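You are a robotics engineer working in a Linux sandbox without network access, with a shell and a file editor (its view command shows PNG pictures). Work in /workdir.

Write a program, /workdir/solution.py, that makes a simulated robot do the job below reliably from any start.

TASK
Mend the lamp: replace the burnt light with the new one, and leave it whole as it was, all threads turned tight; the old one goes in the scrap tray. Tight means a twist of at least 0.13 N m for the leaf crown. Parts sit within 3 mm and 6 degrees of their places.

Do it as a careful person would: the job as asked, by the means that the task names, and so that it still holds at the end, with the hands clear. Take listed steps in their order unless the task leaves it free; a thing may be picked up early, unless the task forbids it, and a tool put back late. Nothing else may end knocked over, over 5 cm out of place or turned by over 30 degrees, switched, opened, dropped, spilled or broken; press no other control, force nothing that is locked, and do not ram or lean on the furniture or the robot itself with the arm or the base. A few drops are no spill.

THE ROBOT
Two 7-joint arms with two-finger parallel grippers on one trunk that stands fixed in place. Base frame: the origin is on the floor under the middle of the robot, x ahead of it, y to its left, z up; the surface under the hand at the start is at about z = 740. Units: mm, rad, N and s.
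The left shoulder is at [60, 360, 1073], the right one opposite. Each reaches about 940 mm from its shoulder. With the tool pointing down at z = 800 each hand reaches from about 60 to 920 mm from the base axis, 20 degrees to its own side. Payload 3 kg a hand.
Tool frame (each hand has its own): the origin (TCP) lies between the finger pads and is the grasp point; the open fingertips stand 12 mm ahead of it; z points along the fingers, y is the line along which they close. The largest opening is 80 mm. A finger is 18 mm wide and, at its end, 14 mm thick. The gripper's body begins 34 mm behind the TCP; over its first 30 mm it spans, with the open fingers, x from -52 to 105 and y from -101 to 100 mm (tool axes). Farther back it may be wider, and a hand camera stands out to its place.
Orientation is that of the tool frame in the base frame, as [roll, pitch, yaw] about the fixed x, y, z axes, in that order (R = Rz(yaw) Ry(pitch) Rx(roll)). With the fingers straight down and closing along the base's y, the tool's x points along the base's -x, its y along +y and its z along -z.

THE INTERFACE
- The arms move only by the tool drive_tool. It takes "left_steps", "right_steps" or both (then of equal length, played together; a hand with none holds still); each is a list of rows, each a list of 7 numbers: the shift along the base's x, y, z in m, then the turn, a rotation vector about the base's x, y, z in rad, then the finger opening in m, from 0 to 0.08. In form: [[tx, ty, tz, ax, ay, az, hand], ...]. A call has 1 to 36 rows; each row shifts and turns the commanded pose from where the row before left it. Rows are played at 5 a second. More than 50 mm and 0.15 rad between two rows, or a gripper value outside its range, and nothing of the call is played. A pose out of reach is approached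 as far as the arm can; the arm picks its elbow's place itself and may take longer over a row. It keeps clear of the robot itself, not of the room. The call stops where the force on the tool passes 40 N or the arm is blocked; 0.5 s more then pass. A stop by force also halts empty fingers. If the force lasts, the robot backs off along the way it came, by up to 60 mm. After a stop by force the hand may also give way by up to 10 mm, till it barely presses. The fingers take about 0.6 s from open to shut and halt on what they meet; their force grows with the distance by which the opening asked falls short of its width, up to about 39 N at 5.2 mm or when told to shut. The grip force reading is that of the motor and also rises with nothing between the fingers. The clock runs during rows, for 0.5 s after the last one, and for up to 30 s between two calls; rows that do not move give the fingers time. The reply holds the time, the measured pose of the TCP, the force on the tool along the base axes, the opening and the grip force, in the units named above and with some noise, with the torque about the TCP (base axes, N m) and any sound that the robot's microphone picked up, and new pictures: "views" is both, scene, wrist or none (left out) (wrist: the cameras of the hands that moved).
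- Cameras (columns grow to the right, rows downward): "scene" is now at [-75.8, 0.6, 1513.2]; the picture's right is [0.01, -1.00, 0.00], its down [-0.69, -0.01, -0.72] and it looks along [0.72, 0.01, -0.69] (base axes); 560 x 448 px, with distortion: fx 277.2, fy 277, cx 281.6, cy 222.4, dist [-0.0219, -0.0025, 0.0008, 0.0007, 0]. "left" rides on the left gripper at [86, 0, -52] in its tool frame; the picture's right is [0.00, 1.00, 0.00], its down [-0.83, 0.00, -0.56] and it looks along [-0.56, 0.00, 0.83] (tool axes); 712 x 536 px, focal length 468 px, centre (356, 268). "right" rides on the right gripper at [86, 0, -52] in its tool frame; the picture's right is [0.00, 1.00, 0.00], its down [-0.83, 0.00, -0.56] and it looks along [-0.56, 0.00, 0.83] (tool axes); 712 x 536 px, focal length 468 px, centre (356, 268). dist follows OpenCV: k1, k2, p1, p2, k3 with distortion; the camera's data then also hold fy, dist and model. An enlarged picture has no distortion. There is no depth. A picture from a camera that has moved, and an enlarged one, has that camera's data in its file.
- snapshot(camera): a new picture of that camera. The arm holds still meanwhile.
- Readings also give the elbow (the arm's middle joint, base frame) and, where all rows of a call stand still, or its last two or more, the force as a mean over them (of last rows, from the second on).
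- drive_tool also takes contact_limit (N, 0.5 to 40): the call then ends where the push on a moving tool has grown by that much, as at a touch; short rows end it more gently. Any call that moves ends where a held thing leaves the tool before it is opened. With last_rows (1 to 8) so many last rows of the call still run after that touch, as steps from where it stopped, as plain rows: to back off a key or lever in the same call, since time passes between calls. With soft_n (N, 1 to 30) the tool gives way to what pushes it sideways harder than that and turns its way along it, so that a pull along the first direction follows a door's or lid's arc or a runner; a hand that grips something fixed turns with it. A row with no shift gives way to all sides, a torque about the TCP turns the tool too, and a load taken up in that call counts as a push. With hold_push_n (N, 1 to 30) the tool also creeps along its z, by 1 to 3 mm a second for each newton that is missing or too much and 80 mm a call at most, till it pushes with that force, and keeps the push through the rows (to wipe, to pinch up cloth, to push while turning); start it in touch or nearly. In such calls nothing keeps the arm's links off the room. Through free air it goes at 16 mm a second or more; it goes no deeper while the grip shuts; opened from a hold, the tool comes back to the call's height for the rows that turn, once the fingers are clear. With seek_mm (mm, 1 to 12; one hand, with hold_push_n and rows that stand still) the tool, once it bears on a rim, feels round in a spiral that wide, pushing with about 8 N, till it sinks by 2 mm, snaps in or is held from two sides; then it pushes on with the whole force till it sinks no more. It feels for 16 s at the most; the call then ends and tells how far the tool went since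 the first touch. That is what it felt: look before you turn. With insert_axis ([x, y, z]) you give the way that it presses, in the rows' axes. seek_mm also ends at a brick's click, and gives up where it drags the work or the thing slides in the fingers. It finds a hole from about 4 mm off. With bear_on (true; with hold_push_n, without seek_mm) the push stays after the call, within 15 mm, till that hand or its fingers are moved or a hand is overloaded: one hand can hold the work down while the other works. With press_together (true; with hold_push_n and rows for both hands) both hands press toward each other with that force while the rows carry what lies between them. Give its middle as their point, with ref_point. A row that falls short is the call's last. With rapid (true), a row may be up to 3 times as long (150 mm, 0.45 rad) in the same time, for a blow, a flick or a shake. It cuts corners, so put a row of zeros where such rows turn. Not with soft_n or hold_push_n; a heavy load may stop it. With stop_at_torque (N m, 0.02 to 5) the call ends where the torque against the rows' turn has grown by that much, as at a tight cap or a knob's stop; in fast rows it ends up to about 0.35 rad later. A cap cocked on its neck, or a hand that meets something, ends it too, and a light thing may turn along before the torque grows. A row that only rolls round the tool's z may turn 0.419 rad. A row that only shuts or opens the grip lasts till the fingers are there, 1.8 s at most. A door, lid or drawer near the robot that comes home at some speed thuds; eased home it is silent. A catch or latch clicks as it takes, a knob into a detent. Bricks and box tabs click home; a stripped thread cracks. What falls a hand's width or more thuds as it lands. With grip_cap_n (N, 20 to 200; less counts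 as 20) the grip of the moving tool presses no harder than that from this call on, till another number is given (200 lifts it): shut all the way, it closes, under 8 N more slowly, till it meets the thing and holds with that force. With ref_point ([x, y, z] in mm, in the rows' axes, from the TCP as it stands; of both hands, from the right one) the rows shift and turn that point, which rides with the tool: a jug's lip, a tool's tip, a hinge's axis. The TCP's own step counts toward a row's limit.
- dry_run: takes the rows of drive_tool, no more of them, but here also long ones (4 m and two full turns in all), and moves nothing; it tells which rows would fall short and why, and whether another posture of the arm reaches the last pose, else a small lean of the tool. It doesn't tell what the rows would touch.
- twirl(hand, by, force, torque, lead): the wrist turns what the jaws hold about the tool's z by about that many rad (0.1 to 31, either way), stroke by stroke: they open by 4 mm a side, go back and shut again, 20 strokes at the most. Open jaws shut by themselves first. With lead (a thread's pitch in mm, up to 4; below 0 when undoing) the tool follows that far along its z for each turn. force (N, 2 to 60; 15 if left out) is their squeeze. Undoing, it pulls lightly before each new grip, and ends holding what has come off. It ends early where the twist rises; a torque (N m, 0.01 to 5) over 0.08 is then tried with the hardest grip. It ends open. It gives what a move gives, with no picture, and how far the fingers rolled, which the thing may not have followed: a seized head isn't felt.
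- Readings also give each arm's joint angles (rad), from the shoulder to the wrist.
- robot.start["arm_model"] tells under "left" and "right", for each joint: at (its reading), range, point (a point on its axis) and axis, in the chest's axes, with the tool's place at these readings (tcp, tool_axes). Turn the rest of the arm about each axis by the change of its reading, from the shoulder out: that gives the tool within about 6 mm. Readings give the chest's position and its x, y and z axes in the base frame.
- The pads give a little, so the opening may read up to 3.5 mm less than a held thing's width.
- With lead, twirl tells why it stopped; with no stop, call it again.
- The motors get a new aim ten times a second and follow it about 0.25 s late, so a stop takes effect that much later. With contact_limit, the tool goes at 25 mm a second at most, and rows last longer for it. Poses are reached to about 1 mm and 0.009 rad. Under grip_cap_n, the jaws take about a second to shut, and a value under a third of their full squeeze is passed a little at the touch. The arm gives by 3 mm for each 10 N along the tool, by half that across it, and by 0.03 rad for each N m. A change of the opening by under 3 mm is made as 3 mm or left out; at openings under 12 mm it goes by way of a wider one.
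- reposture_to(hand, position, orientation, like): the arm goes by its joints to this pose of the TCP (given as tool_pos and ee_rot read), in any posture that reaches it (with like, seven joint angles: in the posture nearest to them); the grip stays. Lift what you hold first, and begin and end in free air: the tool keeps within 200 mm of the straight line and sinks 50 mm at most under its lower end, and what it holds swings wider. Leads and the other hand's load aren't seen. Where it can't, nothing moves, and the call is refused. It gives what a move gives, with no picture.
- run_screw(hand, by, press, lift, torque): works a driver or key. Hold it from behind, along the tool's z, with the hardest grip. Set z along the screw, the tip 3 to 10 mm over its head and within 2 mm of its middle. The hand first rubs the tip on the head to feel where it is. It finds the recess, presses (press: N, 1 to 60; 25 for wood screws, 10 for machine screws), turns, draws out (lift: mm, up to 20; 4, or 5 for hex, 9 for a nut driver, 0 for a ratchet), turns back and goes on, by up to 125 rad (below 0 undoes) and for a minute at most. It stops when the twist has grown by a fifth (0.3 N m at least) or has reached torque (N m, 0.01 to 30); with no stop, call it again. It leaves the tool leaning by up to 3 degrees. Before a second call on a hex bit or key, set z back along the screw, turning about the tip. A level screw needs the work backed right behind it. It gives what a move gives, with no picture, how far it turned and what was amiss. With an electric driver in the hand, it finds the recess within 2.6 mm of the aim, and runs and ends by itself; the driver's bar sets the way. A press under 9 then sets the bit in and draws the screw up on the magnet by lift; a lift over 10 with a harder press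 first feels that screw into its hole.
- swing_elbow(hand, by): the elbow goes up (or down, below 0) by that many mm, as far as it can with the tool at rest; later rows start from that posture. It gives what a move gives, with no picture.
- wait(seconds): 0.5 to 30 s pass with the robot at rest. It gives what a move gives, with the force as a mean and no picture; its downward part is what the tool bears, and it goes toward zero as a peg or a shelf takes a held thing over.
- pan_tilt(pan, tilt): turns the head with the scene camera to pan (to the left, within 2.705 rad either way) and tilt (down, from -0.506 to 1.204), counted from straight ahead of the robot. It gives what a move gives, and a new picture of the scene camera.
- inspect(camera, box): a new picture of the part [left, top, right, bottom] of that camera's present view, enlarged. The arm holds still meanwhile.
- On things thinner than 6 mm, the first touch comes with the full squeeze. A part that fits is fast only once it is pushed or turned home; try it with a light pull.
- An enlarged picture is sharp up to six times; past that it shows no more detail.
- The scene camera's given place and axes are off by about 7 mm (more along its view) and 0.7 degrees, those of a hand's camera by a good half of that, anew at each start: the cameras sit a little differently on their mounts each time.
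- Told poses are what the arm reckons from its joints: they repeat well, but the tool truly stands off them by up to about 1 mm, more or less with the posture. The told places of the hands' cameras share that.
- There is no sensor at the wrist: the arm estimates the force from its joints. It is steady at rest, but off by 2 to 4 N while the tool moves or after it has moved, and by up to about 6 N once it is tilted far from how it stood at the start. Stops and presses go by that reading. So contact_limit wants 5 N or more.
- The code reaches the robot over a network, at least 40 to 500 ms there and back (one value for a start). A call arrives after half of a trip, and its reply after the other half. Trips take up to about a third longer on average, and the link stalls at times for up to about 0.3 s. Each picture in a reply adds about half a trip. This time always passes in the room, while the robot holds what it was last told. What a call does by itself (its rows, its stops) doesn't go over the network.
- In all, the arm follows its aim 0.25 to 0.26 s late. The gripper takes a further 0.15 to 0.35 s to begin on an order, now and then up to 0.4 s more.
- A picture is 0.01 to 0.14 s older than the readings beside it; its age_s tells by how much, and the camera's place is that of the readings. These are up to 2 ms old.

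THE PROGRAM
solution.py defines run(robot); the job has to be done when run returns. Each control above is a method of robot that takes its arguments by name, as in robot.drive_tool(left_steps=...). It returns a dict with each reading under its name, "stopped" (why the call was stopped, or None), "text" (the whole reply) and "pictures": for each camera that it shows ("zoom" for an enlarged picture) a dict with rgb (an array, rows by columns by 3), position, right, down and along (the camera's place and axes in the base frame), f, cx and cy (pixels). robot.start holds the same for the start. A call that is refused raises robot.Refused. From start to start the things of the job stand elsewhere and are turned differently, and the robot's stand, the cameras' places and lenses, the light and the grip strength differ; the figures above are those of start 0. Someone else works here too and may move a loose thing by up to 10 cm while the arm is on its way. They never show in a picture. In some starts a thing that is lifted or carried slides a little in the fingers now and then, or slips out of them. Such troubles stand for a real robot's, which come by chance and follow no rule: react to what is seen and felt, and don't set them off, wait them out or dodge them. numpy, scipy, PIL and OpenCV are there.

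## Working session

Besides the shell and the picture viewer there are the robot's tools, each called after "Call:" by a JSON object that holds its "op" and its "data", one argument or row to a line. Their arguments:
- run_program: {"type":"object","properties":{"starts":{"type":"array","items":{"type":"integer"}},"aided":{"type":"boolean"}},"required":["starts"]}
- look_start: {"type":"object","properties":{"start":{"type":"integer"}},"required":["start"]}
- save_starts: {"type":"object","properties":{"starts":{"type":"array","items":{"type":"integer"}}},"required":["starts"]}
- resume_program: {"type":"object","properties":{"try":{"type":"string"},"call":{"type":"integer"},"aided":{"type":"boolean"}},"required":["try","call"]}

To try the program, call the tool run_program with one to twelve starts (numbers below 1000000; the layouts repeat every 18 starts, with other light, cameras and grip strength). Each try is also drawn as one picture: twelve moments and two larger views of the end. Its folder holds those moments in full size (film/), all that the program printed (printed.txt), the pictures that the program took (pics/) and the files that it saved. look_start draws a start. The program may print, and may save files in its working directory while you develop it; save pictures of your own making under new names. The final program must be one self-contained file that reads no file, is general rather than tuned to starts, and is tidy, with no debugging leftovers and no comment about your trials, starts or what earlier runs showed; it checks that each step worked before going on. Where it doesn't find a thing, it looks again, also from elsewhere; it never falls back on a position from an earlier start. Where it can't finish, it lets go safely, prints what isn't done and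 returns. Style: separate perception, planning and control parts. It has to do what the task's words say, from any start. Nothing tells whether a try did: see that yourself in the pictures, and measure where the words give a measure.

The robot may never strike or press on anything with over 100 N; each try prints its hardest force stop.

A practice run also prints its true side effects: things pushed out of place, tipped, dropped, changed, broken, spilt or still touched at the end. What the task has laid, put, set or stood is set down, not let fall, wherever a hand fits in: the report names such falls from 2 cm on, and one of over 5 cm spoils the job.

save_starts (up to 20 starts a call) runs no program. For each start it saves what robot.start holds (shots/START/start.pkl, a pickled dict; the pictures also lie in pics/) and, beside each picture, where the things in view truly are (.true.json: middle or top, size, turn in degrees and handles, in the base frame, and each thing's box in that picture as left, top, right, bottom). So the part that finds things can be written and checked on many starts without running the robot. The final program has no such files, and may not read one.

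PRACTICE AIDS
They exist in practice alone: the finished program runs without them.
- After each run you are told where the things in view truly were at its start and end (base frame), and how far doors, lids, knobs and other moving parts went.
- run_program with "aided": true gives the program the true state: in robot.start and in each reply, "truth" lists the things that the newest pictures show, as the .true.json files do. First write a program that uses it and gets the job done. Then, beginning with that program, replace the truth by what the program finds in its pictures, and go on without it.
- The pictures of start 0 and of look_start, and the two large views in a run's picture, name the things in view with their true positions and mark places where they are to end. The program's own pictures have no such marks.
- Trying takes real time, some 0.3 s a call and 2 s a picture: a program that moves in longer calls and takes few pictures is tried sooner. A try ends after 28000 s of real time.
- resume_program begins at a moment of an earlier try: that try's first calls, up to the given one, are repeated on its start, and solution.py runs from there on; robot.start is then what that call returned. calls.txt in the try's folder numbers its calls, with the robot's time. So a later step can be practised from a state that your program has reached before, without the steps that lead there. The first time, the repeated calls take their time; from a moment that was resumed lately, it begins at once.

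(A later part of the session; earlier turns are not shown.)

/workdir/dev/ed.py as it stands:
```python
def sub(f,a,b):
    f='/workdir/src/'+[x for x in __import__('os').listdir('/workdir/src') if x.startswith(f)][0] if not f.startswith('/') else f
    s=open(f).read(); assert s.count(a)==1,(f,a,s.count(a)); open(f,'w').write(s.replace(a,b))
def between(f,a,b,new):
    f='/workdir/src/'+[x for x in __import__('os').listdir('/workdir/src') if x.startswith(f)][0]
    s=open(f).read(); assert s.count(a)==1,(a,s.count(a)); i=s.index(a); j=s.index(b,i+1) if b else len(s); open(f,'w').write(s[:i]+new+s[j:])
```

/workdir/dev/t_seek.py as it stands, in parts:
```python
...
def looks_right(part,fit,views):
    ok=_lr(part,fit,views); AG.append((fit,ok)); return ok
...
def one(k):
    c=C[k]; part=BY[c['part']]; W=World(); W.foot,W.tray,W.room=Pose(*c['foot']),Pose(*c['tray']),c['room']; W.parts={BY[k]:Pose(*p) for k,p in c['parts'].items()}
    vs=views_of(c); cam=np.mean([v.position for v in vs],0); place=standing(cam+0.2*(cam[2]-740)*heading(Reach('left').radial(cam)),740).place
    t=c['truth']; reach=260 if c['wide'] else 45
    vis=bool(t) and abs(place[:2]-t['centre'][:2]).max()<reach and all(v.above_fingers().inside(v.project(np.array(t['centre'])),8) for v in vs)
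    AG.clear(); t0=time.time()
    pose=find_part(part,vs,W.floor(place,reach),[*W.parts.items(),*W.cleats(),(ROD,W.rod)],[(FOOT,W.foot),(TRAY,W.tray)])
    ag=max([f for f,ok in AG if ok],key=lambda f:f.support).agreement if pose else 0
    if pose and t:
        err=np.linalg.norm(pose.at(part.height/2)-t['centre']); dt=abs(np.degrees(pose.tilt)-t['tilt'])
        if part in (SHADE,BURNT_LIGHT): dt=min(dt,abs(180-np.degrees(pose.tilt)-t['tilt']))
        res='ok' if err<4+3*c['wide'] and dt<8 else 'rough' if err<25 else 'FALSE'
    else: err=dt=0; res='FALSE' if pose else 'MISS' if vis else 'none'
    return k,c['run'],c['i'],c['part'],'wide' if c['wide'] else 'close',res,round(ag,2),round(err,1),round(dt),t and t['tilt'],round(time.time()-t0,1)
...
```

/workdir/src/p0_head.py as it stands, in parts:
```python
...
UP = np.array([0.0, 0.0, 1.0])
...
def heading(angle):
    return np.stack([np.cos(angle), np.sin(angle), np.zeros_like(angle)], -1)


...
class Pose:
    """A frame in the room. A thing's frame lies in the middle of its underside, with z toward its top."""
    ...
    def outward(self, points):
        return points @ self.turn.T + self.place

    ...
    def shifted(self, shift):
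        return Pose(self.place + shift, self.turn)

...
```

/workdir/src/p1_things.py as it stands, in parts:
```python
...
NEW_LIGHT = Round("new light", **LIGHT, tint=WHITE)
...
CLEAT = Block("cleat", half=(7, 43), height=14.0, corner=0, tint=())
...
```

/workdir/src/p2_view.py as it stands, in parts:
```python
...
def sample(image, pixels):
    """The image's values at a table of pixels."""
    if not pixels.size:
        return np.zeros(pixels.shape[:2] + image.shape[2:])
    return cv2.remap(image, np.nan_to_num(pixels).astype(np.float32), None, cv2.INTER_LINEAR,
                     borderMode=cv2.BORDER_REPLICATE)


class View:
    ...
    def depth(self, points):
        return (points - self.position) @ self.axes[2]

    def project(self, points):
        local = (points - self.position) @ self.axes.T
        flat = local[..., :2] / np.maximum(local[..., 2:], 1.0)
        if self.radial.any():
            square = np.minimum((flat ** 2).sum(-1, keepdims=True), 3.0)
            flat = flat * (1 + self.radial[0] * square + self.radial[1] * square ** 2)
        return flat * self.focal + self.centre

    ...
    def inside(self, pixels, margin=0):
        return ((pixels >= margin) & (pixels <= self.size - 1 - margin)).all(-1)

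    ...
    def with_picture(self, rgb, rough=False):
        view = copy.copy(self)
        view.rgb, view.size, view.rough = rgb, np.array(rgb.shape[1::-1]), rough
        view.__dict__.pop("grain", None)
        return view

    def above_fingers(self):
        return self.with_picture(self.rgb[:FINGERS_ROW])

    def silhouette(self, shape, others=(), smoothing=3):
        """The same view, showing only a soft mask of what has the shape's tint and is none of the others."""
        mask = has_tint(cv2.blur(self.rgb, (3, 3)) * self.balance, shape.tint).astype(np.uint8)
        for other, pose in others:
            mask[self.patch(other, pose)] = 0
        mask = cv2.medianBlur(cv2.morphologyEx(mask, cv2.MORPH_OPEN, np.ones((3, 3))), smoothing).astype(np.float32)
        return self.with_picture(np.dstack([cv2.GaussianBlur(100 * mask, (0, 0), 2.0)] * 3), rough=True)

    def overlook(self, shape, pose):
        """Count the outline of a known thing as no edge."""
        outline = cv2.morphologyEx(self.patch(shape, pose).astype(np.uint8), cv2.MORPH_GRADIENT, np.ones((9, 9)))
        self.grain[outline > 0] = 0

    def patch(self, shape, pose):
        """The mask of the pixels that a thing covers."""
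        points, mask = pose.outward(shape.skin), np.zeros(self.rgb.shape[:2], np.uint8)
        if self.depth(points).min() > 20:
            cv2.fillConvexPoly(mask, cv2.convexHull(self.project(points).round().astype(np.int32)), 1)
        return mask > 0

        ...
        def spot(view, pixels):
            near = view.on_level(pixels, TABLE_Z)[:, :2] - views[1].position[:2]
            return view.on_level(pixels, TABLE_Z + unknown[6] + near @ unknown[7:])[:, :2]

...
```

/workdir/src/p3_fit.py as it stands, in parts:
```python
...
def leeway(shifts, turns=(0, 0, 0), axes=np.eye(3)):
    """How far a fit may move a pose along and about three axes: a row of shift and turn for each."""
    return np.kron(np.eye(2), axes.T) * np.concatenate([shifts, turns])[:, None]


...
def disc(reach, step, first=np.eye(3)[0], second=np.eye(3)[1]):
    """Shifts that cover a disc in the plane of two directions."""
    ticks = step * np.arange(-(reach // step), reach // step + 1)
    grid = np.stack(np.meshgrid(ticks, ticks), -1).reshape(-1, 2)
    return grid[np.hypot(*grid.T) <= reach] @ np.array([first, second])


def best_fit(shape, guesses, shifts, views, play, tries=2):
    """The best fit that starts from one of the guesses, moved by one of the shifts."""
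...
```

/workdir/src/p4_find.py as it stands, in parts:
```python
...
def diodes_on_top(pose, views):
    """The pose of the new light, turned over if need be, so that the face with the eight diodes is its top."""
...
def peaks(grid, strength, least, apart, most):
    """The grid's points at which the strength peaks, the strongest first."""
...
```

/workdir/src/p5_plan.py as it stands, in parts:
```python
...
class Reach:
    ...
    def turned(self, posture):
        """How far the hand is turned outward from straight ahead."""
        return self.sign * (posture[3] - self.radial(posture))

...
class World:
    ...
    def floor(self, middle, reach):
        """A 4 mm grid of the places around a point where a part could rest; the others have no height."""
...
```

View /workdir/pics/m.png

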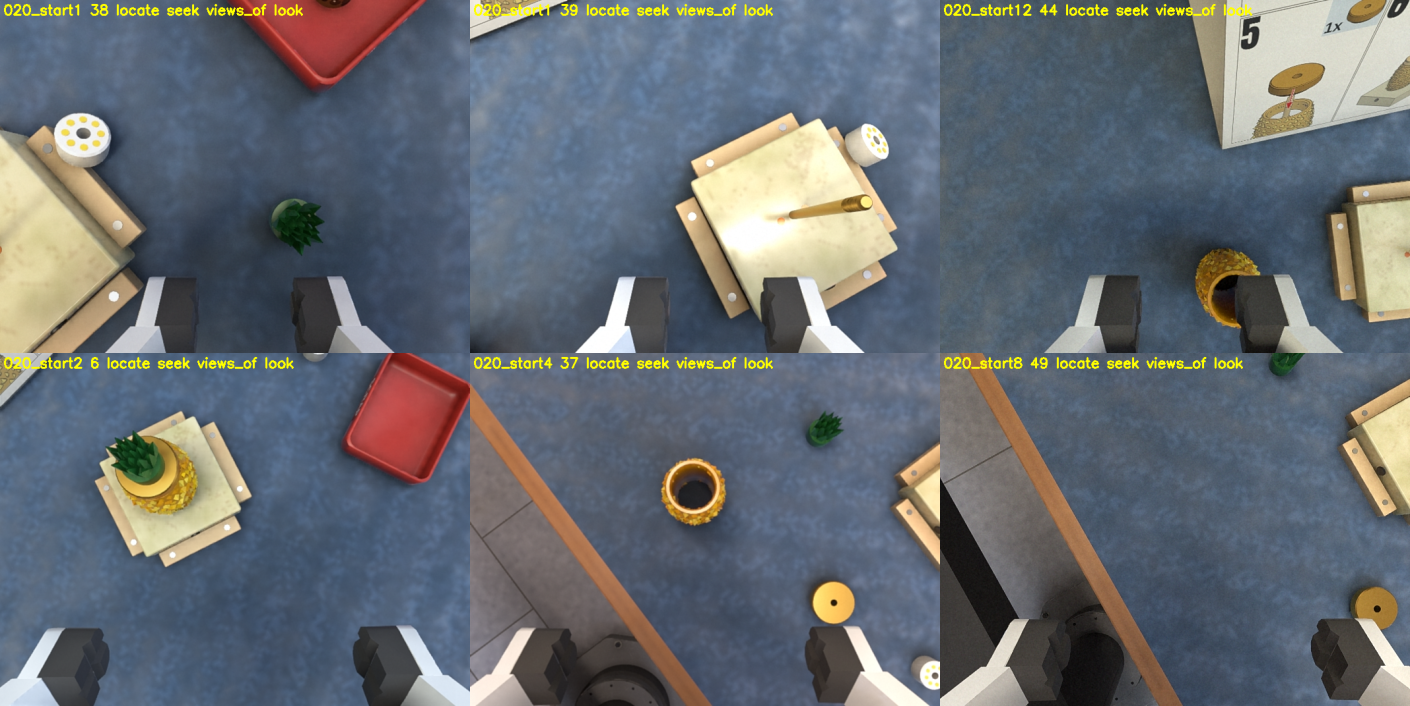

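```bash
cd /workdir/dev && python - <<'E'
from ed import *
between('p2','''        for other, pose in others:
            mask[self.patch''','    def overlook','''        for patch in itertools.starmap(self.patch, others):
            if mask[patch].sum() > 0.1 * patch.sum():
                mask[patch] = 0
        mask = cv2.medianBlur(cv2.morphologyEx(mask, cv2.MORPH_OPEN, np.ones((3, 3))), smoothing)
        cv2.drawContours(mask, cv2.findContours(mask, cv2.RETR_EXTERNAL, cv2.CHAIN_APPROX_SIMPLE)[0], -1, 1, cv2.FILLED)
        return self.with_picture(np.dstack([cv2.GaussianBlur(100 * mask.astype(np.float32), (0, 0), 2.0)] * 3), rough=True)

''')
between('p4','def find_part(','def spot_lamp','''def tipped(part, spot, tilt, ways):
    """The poses of a part that is tipped by that angle, to so many sides, and bears on the floor under its middle."""
    poses = [Pose(spot).turned(tilt * heading(way), spot + part.height / 2 * UP) for way in np.arange(ways) * 2 * np.pi / ways]
    return [pose.shifted((spot[2] - pose.outward(part.skin)[:, 2].min()) * UP) for pose in poses]


def fits_near(part, spot, views):
    """Fits of a part that stands, lies or leans on something near a spot; the plainer the pose, the more it counts."""
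    shifts = disc(18, np.clip(min(view.depth(spot) for view in views) / 150, 1.3, 2.5))
    fits = [best_fit(part, tipped(part, spot, tilt, 1), shifts, views, leeway((5, 5, 1)), 1) for tilt in (0, np.pi)]
    fits.append(best_fit(part, tipped(part, spot, np.pi / 2, 32), shifts, views, leeway((5, 5, 2), (0.1, 0.1, 0.2)), 4))
    fits[-1].support *= 0.93
    if 0.25 < max(fit.agreement for fit in fits) < 0.75:
        guesses = [pose for rise, tilt in itertools.product((0, CLEAT.height), (0.3, 0.65, 1.1, 2.0, 2.5, 2.85))
                   for pose in tipped(part, spot + rise * UP, tilt, round(16 * np.sin(tilt)))]
        fits.append(best_fit(part, guesses, disc(18, 2.0), views, leeway((5, 5, 3), (0.15, 0.15, 0.2)), 5))
        fits[-1].support *= 0.85
    return fits


def find_part(part, views, floor, others, grounds, least):
    """The pose of a part that rests in any way on the floor (a 4 mm grid of points) with at least that agreement, or None.

    Others and grounds list known things with their poses: those that it isn't on, and those that it may be on.
    """
    views = [view.above_fingers() for view in views]
    masks = [view.silhouette(part, others) for view in views]
    for view, (shape, pose) in itertools.product(views + masks, [*others, *grounds]):
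        view.overlook(shape, pose)
    middles = floor + min(part.height / 2, part.radius) * UP
    tinted = np.mean([np.where(mask.inside(mask.project(middles)), sample(mask.rgb, mask.project(middles))[..., 0], 0)
                      for mask in masks], 0)
    spots = peaks(floor, cv2.GaussianBlur(tinted, (0, 0), part.radius / 7) * np.isfinite(floor[..., 2]), 28, 28, 8 // len(views))
    fits = [fit for spot in spots for fit in fits_near(part, spot, views + masks) if fit.agreement > least and looks_right(part, fit, views)]
    if not fits:
        return None
    pose = max(fits, key=lambda fit: fit.support).pose
    return diodes_on_top(pose, views) if part is NEW_LIGHT else pose


''')
E
cd /workdir; sed -i 's/(TRAY,W.tray)\])/(TRAY,W.tray)],0.4)/' dev/t_seek.py; time python dev/t_seek.py
```

```text
Counter({('wide', 'ok'): 101, ('close', 'ok'): 97, ('wide', 'FALSE'): 16, ('wide', 'none'): 9, ('wide', 'MISS'): 9, ('close', 'none'): 5, ('wide', 'rough'): 4, ('close', 'FALSE'): 1})
ok close {'leaf crown': [0.58, 0.65], 'frosted diffuser': [0.63, 0.64, 0.67, 0.69], 'brass collar': [0.8, 0.86, 0.89, 0.9], 'new light': [0.52, 0.54, 0.64, 0.68], 'burnt light': [0.72, 0.73, 0.73, 0.73], 'citrine shade': [0.71, 0.71, 0.74, 0.75]}
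9 020_start10 45 citrine shade wide rough 0.43 14.4 15 90 3.0
15 020_start11 31 frosted diffuser wide rough 0.75 24.8 32 90 1.4
25 020_start12 44 new light wide FALSE 0.49 149.2 96 0 4.6
26 020_start12 46 new light close FALSE 0.41 150.1 72 0 6.2
28 020_start12 53 new light wide FALSE 0.63 257.7 57 0 1.0
30 020_start2 6 new light wide FALSE 0.65 277.3 50 0 2.0
38 020_start3 52 citrine shade wide rough 0.72 12.8 3 90 1.5
40 020_start3 58 citrine shade wide rough 0.46 13.3 6 90 2.6
67 020_start7 6 new light wide FALSE 0.63 277.5 54 0 3.8
68 020_start7 7 new light wide FALSE 0.47 240.3 62 0 7.3
85 020_start8 47 burnt light wide MISS 0 0 0 0 1.0
86 020_start8 48 burnt light wide MISS 0 0 0 0 0.1
87 020_start8 49 burnt light wide FALSE 0.54 446.5 67 0 6.9
95 020_start8 61 burnt light wide FALSE 0.54 449.0 67 0 6.5
178 014_start20 6 new light wide FALSE 0.55 301.9 90 0 2.1
196 014_start25 6 new light wide FALSE 0.59 284.0 54 0 3.7
197 014_start25 7 new light wide FALSE 0.58 279.2 61 0 6.2
224 018_start32 30 burnt light wide FALSE 0.66 0 0 None 2.7
226 018_start32 33 burnt light wide FALSE 0.53 0 0 None 6.9
real	5m6.005s
user	10m3.649s
sys	0m2.981s
```

```bash
cd /workdir && wc -l src/*.py && cat src/p7_job.py
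```

```text
   84 src/p0_head.py
  125 src/p1_things.py
  204 src/p2_view.py
  102 src/p3_fit.py
  165 src/p4_find.py
  477 src/p5_plan.py
  210 src/p6_arm.py
  476 src/p7_job.py
 1843 total


class Job:
    """The job, in steps that can each be tried again from wherever a setback left off."""

    def __init__(self, robot):
        self.link, self.world = Link(robot), World()
        self.worker, self.helper = (Arm(self.link, side) for side in ("left", "right"))
        self.fast = {BURNT_LIGHT, CROWN}        # the parts that can't just be lifted off
        self.reserved = []                      # postures that no part may be parked in the way of
        self.pulls = itertools.count()          # each pull on the burnt light is tried from another side

    def steps(self):
        return [("look the table over", self.survey),
                *((f"take off the {part.name}", partial(self.take_off, part)) for part in STACK[::-1]),
                ("put the burnt light in the scrap tray", self.scrap),
                ("fit the new light", self.fit_light),
                *((f"put on the {part.name}", partial(self.put_on, part)) for part in STACK[:-1]),
                ("screw the leaf crown tight", self.screw_on),
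                ("see that the burnt light is still in the tray", self.scrap)]

    def insist(self, step, tries=10):
        """Try a step till it works."""
        for tried in range(1, tries + 1):
            try:
                if tried > 1:
                    self.recover()
                for part in list(self.world.missing):
                    self.locate(part)
                return step()
            except Setback as setback:
                print(f"setback: {setback}")
                if tried == tries:
                    raise

    def recover(self):
        """Note what was lost, let go of what is fast, and take the empty hands up out of harm's way."""
        for arm in (self.helper, self.worker):
            if arm.lost is not None:
                self.world.lose(*arm.lost)
                arm.lost = None
            if any(map(arm.holds, self.fast)):
                self.release(arm)
            if arm.load is None and arm.tool.place[2] < CLEAR_Z - 5:
                arm.set_opening(max(arm.opening, min(arm.gap + 30, 80)))
                with suppress(Setback):
                    arm.feel(CLEAR_Z, 5, 2 * TOUCH)

    def withdraw(self):
        """Set down what is still held, and take both hands away."""
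        for arm in sorted((self.worker, self.helper), key=lambda arm: arm.tool.place[2]):
            for action in (self.park, self.let_go, self.go_home):
                with suppress(Setback):
                    self.recover()
                with suppress(Setback):
                    action(arm)

    # ---------------------------------------------------------------- getting about and looking

    def other(self, arm):
        return self.helper if arm is self.worker else self.worker

    def way_to(self, arm, goal, *onward):
        """A free path to a posture, and straight on through more, that the arm can follow; None if there is none."""
        other = self.other(arm)
        cloud = np.concatenate([self.world.cloud(), other.tool.outward(hand_skin(other.gap))])
        paths = itertools.islice(routes(arm.reach, arm.posture, goal, arm.gap, cloud, arm.load), 20)
        return next(filter(arm.can_follow, (path + (path_through([goal, *onward], 15) if onward else []) for path in paths)), None)

    def travel(self, arm, goal):
        """Go to a posture by a free way, untwisting the arm if its joints hinder it."""
        path = self.way_to(arm, goal)
        if path is not None:
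            arm.follow(path)
        if path is None or arm.twisted:
            self.untwist(arm)
            arm.follow(first([self.way_to(arm, goal)], f"the {arm.side} hand finds no free way"))

    def untwist(self, arm):
        start = arm.posture
        goals = [arm.reach.neutral(start, arm.reach.turned(start), lean) for lean in (LOOKING_DOWN, 0)] + [at_height(start, FREE_Z)]
        arm.follow(first((self.way_to(arm, goal) for goal in goals), f"the {arm.side} hand finds no way up"))
        arm.untwist()

    def go_home(self, arm):
        if np.linalg.norm(arm.posture - arm.reach.home) > 10:
            self.travel(arm, arm.reach.home)

    def engage(self, arm):
        """Give an arm the table to itself, and have its camera calibrated."""
        self.go_home(self.other(arm))
        if arm.mount is None:
            self.calibrate(arm, arm.reach.shoulder + 680 * heading(arm.reach.radial(self.world.foot.place)))

    def calibrate(self, arm, place):
        """Calibrate a hand's camera over the mat around a place; the views that this took."""
        pictures = [arm.first_picture]
        for posture in calibration_postures(arm.reach, place):
            self.travel(arm, posture)
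            pictures.append(arm.picture())
        arm.balance = white_balance(pictures)
        arm.mount = first([calibrate_mount(pictures, arm.tool, arm.balance)], f"the {arm.side} camera couldn't be calibrated")
        return [View(picture, arm.mount, arm.balance) for picture in pictures]

    def look(self, arm):
        view = View(arm.picture(), arm.mount, arm.balance)
        view.known = self.world.parts | ({} if arm.load is None else {arm.load[0]: arm.held_pose})
        return view

    def look_in_hand(self, arm, resting=False):
        """See how the held part sits in the fingers now; the view that showed it."""
        part, view = arm.load[0], self.look(arm)
        pose = pose_in_hand(part, arm.held_pose, arm.tool, view, resting)
        if pose is not None:
            arm.load, view.known[part] = (part, arm.tool.inverse() @ pose), pose
        return view

    def views_of(self, place, height, asides=(0.0,)):
        """Views of a place from above, by the first arm that gets there; none if neither does."""
        busy = [arm for arm in (self.worker, self.helper) if arm.load is not None]
        for arm in busy or (self.worker, self.helper):
            views = []
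            for aside in asides:
                for posture in itertools.islice(lookouts(arm.reach, place, height, aside, self.world.cloud()), 1):
                    self.engage(arm)
                    self.travel(arm, posture)
                    views.append(self.look(arm))
            if views:
                return views
        return []

    def look_at_lamp(self, part):
        """Note just where the rod stands; the pose of the part if it sits on it, else None."""
        views = self.views_of(self.world.rod.at(50), 180, [0.3 * self.worker.reach.sign])
        self.world.foot = first((sight_foot(self.world.foot, view) for view in views), "the lamp's foot isn't in its place")
        return find_on_rod(part, self.world.rod, views)

    def seek(self, part, place):
        """The pose of a part if a wide look around a place shows it and two close ones bear that out, else None."""
        world, pose = self.world, None
        others = [*world.parts.items(), *world.cleats(), (ROD, world.rod)]
        for height, asides, reach in ((320, [0.0], 260), (190, [-0.45, 0.45], 45)):
            views = self.views_of(place, height, asides)
            pose = views and find_part(part, views, world.floor(place, reach), others, [(FOOT, world.foot), (TRAY, world.tray)])
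            if not pose:
                return None
            place = standing(pose.at(part.height / 2), TABLE_Z).place
        return pose

    def locate(self, part):
        """Find a missing part: on the rod, around where it was lost, or anywhere on the mat."""
        near, pose = self.world.missing[part], None
        if near[2] > FOOT_TOP and FOOT.covers(self.world.foot.inward(near), 20):
            pose = self.look_at_lamp(part)
        if pose is None:
            pose = first((self.seek(part, place) for place in search_places(self.world, near)), f"the {part.name} isn't to be seen")
        self.world.put(part, pose)

    def locate_tray(self):
        """Note where the tray is now; the views that showed it."""
        for place in search_places(self.world, self.world.tray.place):
            views = self.views_of(place, 280)
            for tray in filter(None, map(find_tray, views)):
                self.world.move_tray(tray)
                return views
        raise Setback("the scrap tray isn't to be seen")

    def scene_views(self):
        """Views from the head: ahead, and then to the sides and farther off."""
        for pan, tilt in ((0.0, 0.8), (0.5, 0.8), (-0.5, 0.8), (0.0, 0.5)):
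            picture = self.link.call("pan_tilt", pan=pan, tilt=tilt)["pictures"]["scene"]
            yield View(picture, balance=white_balance([picture]))

    # ---------------------------------------------------------------- taking and leaving parts

    def close_in(self, arm, part, grip):
        """Bring the open hand around a part, seeing on the way that it is still there."""
        self.engage(arm)
        arm.set_opening(opening_for(part))
        self.travel(arm, hovering(grip, self.world))
        before = self.world.parts[part]
        shift = (self.confirm(part, [self.look(arm)]).place - before.place) * [1, 1, 0] * (not self.world.seated(part))
        if np.linalg.norm(shift) > 4:
            raise Setback(f"the {part.name} has moved")
        grip = moved(grip, shift)
        arm.move(hovering(grip, self.world))
        if arm.feel(grip[2], 5):
            self.world.lose(part)
            raise Setback(f"the hand met something on its way to the {part.name}")
        arm.centre(grip)

    def confirm(self, part, views):
        """See that a part is about where it was thought to be; its pose."""
        pose = find_again(part, self.world.parts[part], views)
        if pose is None:
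            self.world.lose(part)
            raise Setback(f"the {part.name} isn't where it was")
        self.world.put(part, pose)
        return pose

    def grasp(self, arm, part):
        in_hand = arm.tool.inverse() @ self.world.parts[part]
        arm.set_opening(0)
        if not 0.7 < arm.gap / (2 * part.radius) < 1.1:
            self.world.lose(part)
            raise Setback(f"the fingers didn't shut on the {part.name}")
        del self.world.parts[part]
        arm.load = part, between_pads(in_hand)

    def pick(self, part, arms):
        """Have the part in the hand of the first of these arms that can take it, not yet lifted; that arm."""
        for arm in (self.worker, self.helper):
            if arm.holds(part):
                return arm
            self.park(arm, self.worker)
        for other in self.world.above(part):
            self.take_off(other)
        if part in self.fast:
            self.unscrew() if part is CROWN else self.pull_light()
            return self.worker
        cloud, pose = self.world.cloud(), self.world.parts[part]
        options = [(cost + 8 * rank, rank, grip) for rank, arm in enumerate(arms)
                   for cost, grip in itertools.islice(grips(arm.reach, part, pose, cloud), 1)]
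        _, rank, grip = first(sorted(options), f"no hand gets at the {part.name}")
        self.close_in(arms[rank], part, grip)
        self.grasp(arms[rank], part)
        self.look_in_hand(arms[rank], resting=True)
        return arms[rank]

    def unscrew(self):
        """Turn the crown stroke by stroke, till it comes up."""
        arm, world = self.worker, self.world
        self.close_in(arm, CROWN, on_crown(arm.reach, world.rod, world.parts[CROWN], 0))
        for _ in range(12):
            self.grasp(arm, CROWN)
            arm.screw(world.rod, STROKE)
            if arm.tug():
                self.fast.remove(CROWN)
                return
            self.release(arm)
            arm.screw(world.rod, -STROKE)
        raise Setback("the leaf crown doesn't come off")

    def pull_light(self):
        """Pull the burnt light out of its seat while the other hand holds the foot down."""
        worker, helper = self.worker, self.helper
        pairs = itertools.cycle(pull_postures(worker.reach, helper.reach, self.world))
        pull, _ = first(itertools.islice(pairs, next(self.pulls), None), "the hands don't both get at the lamp")
        self.close_in(worker, BURNT_LIGHT, pull)
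        self.grasp(worker, BURNT_LIGHT)
        try:
            ways = (self.way_to(helper, backed_off(press), moved(press, 8 * UP)) for _, press in press_postures(helper.reach, pull, self.world))
            helper.follow(first(ways, "the helping hand doesn't get at the foot"))
            if not helper.feel(helper.posture[2] - 16):
                raise Setback("the helping hand didn't meet the foot")
            with suppress(Setback):     # the jolt of the light coming free may stop an arm
                helper.bear_down(HOLD_DOWN)
                worker.strain(1.5, HARDEST_PUSH, until="pop")
            if not worker.tug():
                raise Setback("the burnt light didn't come out")
            self.fast.remove(BURNT_LIGHT)
        finally:
            if BURNT_LIGHT in self.fast and worker.load is not None:
                worker.move(pull, 3)
                self.release(worker)
            if helper.tool.place[2] < FOOT_TOP + 35:
                helper.rise_off()
                helper.move(backed_off(helper.posture))
            self.go_home(helper)

    def lift(self, arm):
        """Raise the held part clear of what it stands on or in."""
        self.engage(arm)
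        part, world, pose = arm.load[0], self.world, arm.held_pose
        if not world.on_rod(pose):
            lowest = pose.outward(part.skin)[:, 2].min()
            arm.move(moved(arm.posture, max(TABLE_Z + 45 - lowest, 0) * UP), 8)
        elif pose.place[2] < ROD_TOP + 8:
            low = threading(*arm.load, arm.posture[3], world.rod, pose.place[2] + 1)
            arm.move(low, 3)
            stuck = arm.feel(low[2] + ROD_TOP + 12 - pose.place[2], 5, 1.5 * TOUCH)
            view = self.look_in_hand(arm)
            dragged = part is SHADE and world.seated(DIFFUSER) and not light_is_covered(world.rod, view)
            if stuck or dragged or sight_foot(world.foot, view) is None:
                arm.feel(low[2] - 1, 4)
                self.release(arm)
                arm.feel(CLEAR_Z, 5, 2 * TOUCH)
                for each in (DIFFUSER, SHADE) if dragged else (part,):
                    world.put(each, self.look_at_lamp(each) or standing(world.rod.place, resting_height(each)))
                self.fast |= {part} & {BURNT_LIGHT, CROWN}
                raise Setback(f"the {part.name} took something along")

    def carry(self, arm, spots):
        """Bring the held part over one of the spots; the view from there."""
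        self.lift(arm)
        self.travel(arm, moved(self.placement(arm, spots), 40 * UP))
        return self.look_in_hand(arm)

    def placement(self, arm, spots):
        return first(placements(arm.reach, *arm.load, spots, self.world.cloud()),
                     f"there is no room to set the {arm.load[0].name} down")

    def set_down(self, arm, spots):
        """Lower the held part till it bears on a spot, let go and see that it stays."""
        part, posture = arm.load[0], self.placement(arm, spots)
        self.travel(arm, moved(posture, 14 * UP))
        if not arm.feel(posture[2] - 8) or arm.tool.place[2] > posture[2] + 10:
            self.world.shun(arm.held_pose.place)
            raise Setback(f"the {part.name} didn't come to rest where it should")
        self.release(arm)
        arm.move(hovering(arm.posture, self.world), 8)
        self.confirm(part, [self.look(arm)])

    def release(self, arm):
        part = arm.load[0]
        arm.ease()
        self.world.settle(part, arm.held_pose)
        arm.load = None
        arm.set_opening(opening_for(part))

    def let_go(self, arm):
        """Set what an arm holds on whatever is under it."""
        if arm.load is not None:
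            arm.feel(TABLE_Z + hand_depth(arm.posture[4]), 4)
            self.release(arm)

    def park(self, arm, *takers):
        """Set what an arm holds on the mat, in reach of the arms that are to take it."""
        if arm.load is not None:
            reaches = [taker.reach for taker in (arm, *takers)]
            spots = parking_spots(self.world, arm.load[0], reaches, arm.tool.place, self.reserved)
            self.carry(arm, spots)
            self.set_down(arm, spots)

    def fetch(self, part):
        """Have the worker hold a part so that it can go down the rod, gripping anew as needed; the azimuth for that."""
        for _ in range(4):
            arm = self.pick(part, (self.worker, self.helper))
            if arm is self.worker:
                for azimuth in threading_azimuths(arm.reach, *arm.load, self.world):
                    return azimuth
            self.park(arm, self.worker)
        raise Setback(f"the {part.name} can't be held the right way up")

    def thread(self, part):
        """Bring a part down the rod till it rests on what is under it, and keep hold of it."""
        arm, world, azimuth = self.worker, self.world, self.fetch(part)
        if world.on_rod(arm.held_pose):
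            azimuth = arm.posture[3]
        else:
            self.lift(arm)
            self.travel(arm, threading(*arm.load, azimuth, world.rod, ROD_TOP + 14))
            if sight_foot(world.foot, self.look_in_hand(arm)) is None:
                self.look_at_lamp(part)
                raise Setback("the lamp's foot has moved")
        height = min(arm.held_pose.place[2] + 3, ROD_TOP + 6)
        for nudge in NUDGES:
            first(threading_azimuths(arm.reach, *arm.load, world), f"the {part.name} has slid too far in the fingers")
            posture = moved(threading(*arm.load, azimuth, world.rod, height), nudge)
            arm.move(posture, 3)
            arm.feel(posture[2] - height + resting_height(part) - 6, 3)
            if arm.held_pose.place[2] > resting_height(part) + 2.5:
                self.look_in_hand(arm)
            if arm.held_pose.place[2] <= resting_height(part) + 2.5:
                return
            height = arm.held_pose.place[2] + 3
            arm.move(at_height(arm.posture, arm.tool.place[2] + 3), 3)
        self.park(arm)
        self.look_at_lamp(part)
        raise Setback(f"the {part.name} doesn't go down the rod")

    def check_seat(self, part):
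        """Take the open hand off a part on the rod, and see that it sits where it belongs."""
        self.worker.feel(CLEAR_Z, 5, 2 * TOUCH)
        self.world.lose(part)
        self.world.put(part, first([self.look_at_lamp(part)], f"the {part.name} isn't on the rod"))
        if not self.world.seated(part):
            raise Setback(f"the {part.name} sits too high")

    # ---------------------------------------------------------------- the steps

    def survey(self):
        world = self.world
        for arm in (self.helper, self.worker):
            self.go_home(arm)
        scenes, views = itertools.tee(self.scene_views())
        spot = first(map(spot_lamp, views), "the lamp isn't to be seen")
        self.worker, self.helper = sorted((self.worker, self.helper), key=lambda arm: arm.reach.distance(spot))
        views = self.calibrate(self.worker, spot)
        foot = first([find_foot(spot, views[-2:])], "the lamp's foot isn't to be seen")
        views = [next(scenes), *(view.above_fingers() for view in views)]
        world.tray = first(map(find_tray, itertools.chain(views[::-1], scenes)), "the scrap tray isn't to be seen")
        world.foot = foot
        world.map_table(np.any([bare_mat(view, world.grid) for view in views], 0))
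        world.parts = {BURNT_LIGHT: world.rod}
        pair = first(pull_postures(self.worker.reach, self.helper.reach, world), "the hands don't both get at the lamp")
        self.reserved = list(zip((self.worker.reach, self.helper.reach), pair))
        world.parts |= {part: standing(foot.place, part.seat) for part in STACK}
        world.missing[NEW_LIGHT] = foot.place + 60 * unit(world.tray.place - foot.place)

    def take_off(self, part):
        self.park(self.pick(part, (self.worker, self.helper)), self.worker)

    def scrap(self):
        """Have the burnt light lie in the tray, and see that it does."""
        world, arms = self.world, (self.worker, self.helper)
        if not world.in_tray(BURNT_LIGHT):
            arm = self.pick(BURNT_LIGHT, arms)
            self.lift(arm)
            if next(placements(arm.reach, *arm.load, tray_spots(world.tray), world.cloud()), None) is None:
                self.park(arm, *arms)
                arm = self.pick(BURNT_LIGHT, sorted(arms, key=lambda arm: arm.reach.distance(world.tray.place)))
            if fit_block(TRAY, [world.tray], 8, [self.carry(arm, tray_spots(world.tray))]) is None:
                self.locate_tray()
                self.carry(arm, tray_spots(world.tray))
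            self.set_down(arm, tray_spots(world.tray))
        self.confirm(BURNT_LIGHT, self.locate_tray())
        if not world.in_tray(BURNT_LIGHT):
            raise Setback("the burnt light isn't in the tray")

    def fit_light(self):
        if not self.link.last_heard("snap"):
            self.thread(NEW_LIGHT)
            self.worker.strain(-1.5, HARDEST_PUSH, until="snap")
        if self.worker.holds(NEW_LIGHT):
            self.release(self.worker)
        self.check_seat(NEW_LIGHT)
        if not self.link.last_heard("snap"):
            raise Setback("the new light didn't snap in")

    def put_on(self, part):
        if not self.world.seated(part):
            self.thread(part)
            self.release(self.worker)
            self.check_seat(part)

    def screw_on(self):
        """Start the crown on its thread with the grip that brought it, then turn it on till it is tight twice in a row."""
        arm, world = self.worker, self.world
        if CROWN in self.fast or world.seated(CROWN):
            self.close_in(arm, CROWN, on_crown(arm.reach, world.rod, world.parts[CROWN], STROKE))
        else:
            self.thread(CROWN)
        self.fast.add(CROWN)
        if arm.holds(CROWN):
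            arm.screw(world.rod, -STROKE)
            self.release(arm)
        stops = []
        while stops[-2:] != [True, True]:
            if len(stops) == 14:
                self.fast.remove(CROWN)
                world.lose(CROWN)
                raise Setback("the leaf crown doesn't get tight")
            start = on_crown(arm.reach, world.rod, world.parts[CROWN], STROKE - 0.4)
            arm.move(posture_at((*start[:2], max(arm.tool.place[2], start[2] - THREAD_LENGTH)), arm.posture[3], 0))
            arm.screw(world.rod, start[3] - arm.posture[3])
            stops.append(arm.tighten())
        self.check_seat(CROWN)
        if stops.count(False) < 5 and world.parts[CROWN].place[2] > CROWN.seat + 2.5:
            self.unscrew()
            raise Setback("the leaf crown didn't run down its thread")


def run(robot):
    job = Job(robot)
    steps = job.steps()
    try:
        while steps:
            job.insist(steps[0][1])
            steps.pop(0)
    except Setback:
        print("not done:", "; ".join(name for name, _ in steps))
    else:
        print("done: the lamp is mended")
    finally:
        job.withdraw()
```

```bash
cd /workdir && cat src/p4_find.py
```

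```text
def looks_right(part, fit, views):
    """Whether the edges and the colours in the pictures bear a fitted part out."""
    for view in views:
        patch = view.patch(part, fit.pose)
        for other, pose in view.known.items():
            if other is not part and view.depth(pose.at(other.height / 2)) < view.depth(fit.pose.at(part.height / 2)) - 20:
                patch &= ~view.patch(other, pose)
        if patch.sum() < 100 or has_tint(view.rgb[patch] * view.balance, part.tint).mean() < 0.35:
            return False
    return fit.agreement > (0.27 if part in (SHADE, CROWN) else 0.36)


def find_again(part, pose, views, reach=10):
    """The part's pose if it still rests about where and as it was thought to, else None."""
    level = np.sin(pose.tilt) < 0.05
    fit = best_fit(part, [pose], disc(reach, 0.8), views, leeway((5, 5, 0.3 if level else 1), [0.004 if level else 0.1] * 3))
    return fit.pose if looks_right(part, fit, views) else None


def find_on_rod(part, rod, views):
    """The pose of a part that sits at any height on the rod, or None."""
    shifts = disc(4.3 if part in (DIFFUSER, SHADE) else 2.2, 0.7)[:, None] + np.arange(0, ROD_TOP - part.seat + 1)[:, None] * UP
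    fit = best_fit(part, [standing(rod.place, part.seat)], shifts.reshape(-1, 3), views, leeway((2, 2, 2), (0.005, 0.005, 0)))
    return fit.pose if looks_right(part, fit, views) else None


def light_is_covered(rod, view):
    """Whether the diffuser is seen down on the foot, rather than the light inside it."""
    diffuser, light = (best_fit(part, [rod], disc(2.2, 0.7), [view], leeway((0.5, 0.5, 0.2))) for part in (DIFFUSER, NEW_LIGHT))
    return diffuser.support > max(light.support, 17)


def pose_in_hand(part, pose, tool, view, resting):
    """The pose of a held part, or None if it isn't there.

    One picture tells little of depth, so the plainest story that fits it is taken: a part that still rests has
    at most been pushed sideways, and a lifted one has stayed put, or else has slid down and turned between the pads.
    """
    across = unit(np.cross(tool.turn[:, 1], UP))
    play = partial(leeway, axes=np.stack([across, tool.turn[:, 1], UP], 1))
    views = [view, view.silhouette(part, smoothing=21)] if part is SHADE else [view]
    turned = [pose.turned(angle * tool.turn[:, 1], tool.place) for angle in np.linspace(-0.48, 0.48, 17)]
    put = play((1, 0.3, 0.1), (0.002,) * 3) if resting else play((0.1, 0.3, 0.7), (0.003, 0.006, 0.003))
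    stories = [(1.0, [pose], np.zeros((1, 3)), put),
               (1.8 if resting else 1.1, turned, np.arange(-14, 8, 0.5)[:, None] * UP, play((0.2, 0.5, 3), (0.01, 0.04, 0.01))),
               (1.8 if resting else 1.5, turned, disc(14, 1.0, across, UP), play((3, 1, 3), (0.01, 0.05, 0.01)))]
    fits = [(best_fit(part, guesses, shifts, views, give, min(len(guesses), 4)), doubt) for doubt, guesses, shifts, give in stories]
    fit, _ = max(fits, key=lambda entry: entry[0].support / entry[1] - 10 * entry[1])
    return fit.pose if looks_right(part, fit, [view]) else None


def upside_down(part, pose):
    return pose.turned(np.pi * pose.turn[:, 0], pose.at(part.height / 2))


def diodes_on_top(pose, views):
    """The pose of the new light, turned over if need be, so that the face with the eight diodes is its top."""
    sides = [(face, view) for face in (pose, upside_down(NEW_LIGHT, pose)) for view in views]
    face, view = max(sides, key=lambda side: side[0].axis @ unit(side[1].position - side[0].place))
    angles = np.linspace(0, 2 * np.pi, 64, endpoint=False)
    blue = view.colours(view.project(face.outward(LED_RING * heading(angles[None]) + NEW_LIGHT.height * UP)))[0, :, 2]
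    return face if abs(blue @ np.exp(8j * angles)) > 0.035 * blue.sum() else upside_down(NEW_LIGHT, face)


def peaks(grid, strength, least, apart, most):
    """The grid's points at which the strength peaks, the strongest first."""
    strength = strength.copy()
    for _ in range(most):
        if strength.max() < least:
            return
        spot = grid[np.unravel_index(strength.argmax(), strength.shape)]
        strength[np.linalg.norm((grid - spot)[..., :2], axis=-1) < apart] = 0
        yield spot


def tipped(part, spot, tilt, ways):
    """The poses of a part that is tipped by that angle, to so many sides, and bears on the floor under its middle."""
    poses = [Pose(spot).turned(tilt * heading(way), spot + part.height / 2 * UP) for way in np.arange(ways) * 2 * np.pi / ways]
    return [pose.shifted((spot[2] - pose.outward(part.skin)[:, 2].min()) * UP) for pose in poses]


def fits_near(part, spot, views):
    """Fits of a part that stands, lies or leans on something near a spot; the plainer the pose, the more it counts."""
    shifts = disc(18, np.clip(min(view.depth(spot) for view in views) / 150, 1.3, 2.5))
    fits = [best_fit(part, tipped(part, spot, tilt, 1), shifts, views, leeway((5, 5, 1)), 1) for tilt in (0, np.pi)]
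    fits.append(best_fit(part, tipped(part, spot, np.pi / 2, 32), shifts, views, leeway((5, 5, 2), (0.1, 0.1, 0.2)), 4))
    fits[-1].support *= 0.93
    if 0.25 < max(fit.agreement for fit in fits) < 0.75:
        guesses = [pose for rise, tilt in itertools.product((0, CLEAT.height), (0.3, 0.65, 1.1, 2.0, 2.5, 2.85))
                   for pose in tipped(part, spot + rise * UP, tilt, round(16 * np.sin(tilt)))]
        fits.append(best_fit(part, guesses, disc(18, 2.0), views, leeway((5, 5, 3), (0.15, 0.15, 0.2)), 5))
        fits[-1].support *= 0.85
    return fits


def find_part(part, views, floor, others, grounds, least):
    """The pose of a part that rests in any way on the floor (a 4 mm grid of points) with at least that agreement, or None.

    Others and grounds list known things with their poses: those that it isn't on, and those that it may be on.
    """
    views = [view.above_fingers() for view in views]
    masks = [view.silhouette(part, others) for view in views]
    for view, (shape, pose) in itertools.product(views + masks, [*others, *grounds]):
        view.overlook(shape, pose)
    middles = floor + min(part.height / 2, part.radius) * UP
    tinted = np.mean([np.where(mask.inside(mask.project(middles)), sample(mask.rgb, mask.project(middles))[..., 0], 0)
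                      for mask in masks], 0)
    spots = peaks(floor, cv2.GaussianBlur(tinted, (0, 0), part.radius / 7) * np.isfinite(floor[..., 2]), 28, 28, 8 // len(views))
    fits = [fit for spot in spots for fit in fits_near(part, spot, views + masks) if fit.agreement > least and looks_right(part, fit, views)]
    if not fits:
        return None
    pose = max(fits, key=lambda fit: fit.support).pose
    return diodes_on_top(pose, views) if part is NEW_LIGHT else pose


def spot_lamp(view):
    """Roughly where the whole lamp stands, or None: green over amber over a pale foot, with mat around it."""
    grid = level_grid((350, -500), (1000, 700), 4, 0.0)
    signs = [(CROWN.tint, [(0, 0, z) for z in (856, 866, 876)]),
             (SHADE.tint, [(0, y, z) for y in (-14, 14) for z in (785, 805, 825)]),
             (FOOT.tint, [(x, y, FOOT_TOP) for x in (-35, 0, 35) for y in (-40, 40)]),
             (MAT_TINT, [100 * heading(way) + TABLE_Z * UP for way in np.linspace(1.5, 4.8, 8)])]
    strength = np.prod([np.mean([view.shows(grid + point, tint) for point in points], 0) for tint, points in signs], 0)
    return next(peaks(grid + TABLE_Z * UP, cv2.GaussianBlur(strength, (0, 0), 1.0), 0.15, 1, 1), None)


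def fit_block(block, guesses, reach, views):
    """The pose of the foot or the tray, within reach of one of the guesses, or None."""
    views = [view.above_fingers() for view in views]
    fit = best_fit(block, guesses, disc(reach, 1.5), views, leeway((5, 5, 0.05), (0, 0, 0.05)), tries=3)
    inner = fit.pose.outward(block.edges()[0] * [0.85, 0.85, 1])[None]
    tinted = max(view.shows(inner, block.tint).mean() for view in views)
    return fit.pose if fit.agreement > 0.42 and tinted > 0.3 else None


def find_foot(spot, views):
    return fit_block(FOOT, [standing(spot, TABLE_Z, yaw) for yaw in np.linspace(-0.75, 0.8, 24)], 55, views)


def sight_foot(foot, view):
    """The pose of the foot if it still stands about there, centred under the rod's tip where that shows, else None."""
    foot = fit_block(FOOT, [foot], 6, [view])
    if foot is None:
        return None
    rod = best_fit(ROD, [standing(foot.place, FOOT_TOP)], disc(3, 0.4), [view], leeway((3, 3, 0.05)))
    return foot.shifted((rod.pose.place - foot.place) * [1, 1, 0]) if rod.agreement > 0.55 else foot


def find_tray(view):
    grid = level_grid((350, -600), (1000, 700), 5, TABLE_Z + TRAY.height / 2)
    for spot in peaks(grid, cv2.GaussianBlur(view.shows(grid, TRAY.tint).astype(float), (0, 0), 6), 0.4, 90, 3):
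        pose = fit_block(TRAY, [standing(spot, TABLE_Z, yaw) for yaw in np.linspace(0, np.pi, 40, endpoint=False)], 24, [view])
        if pose is not None:
            return pose
    return None


def bare_mat(view, grid):
    """Where on the grid a view shows the bare mat: the largest stretch of its tint."""
    tinted = view.with_picture(cv2.blur(view.rgb, (3, 3))).shows(grid, MAT_TINT).astype(np.uint8)
    regions = cv2.connectedComponents(cv2.erode(tinted, np.ones((3, 3))), connectivity=4)[1]
    largest = regions == np.bincount(regions.ravel(), minlength=2)[1:].argmax() + 1
    return cv2.dilate(largest.astype(np.uint8), np.ones((3, 3))) > 0
```

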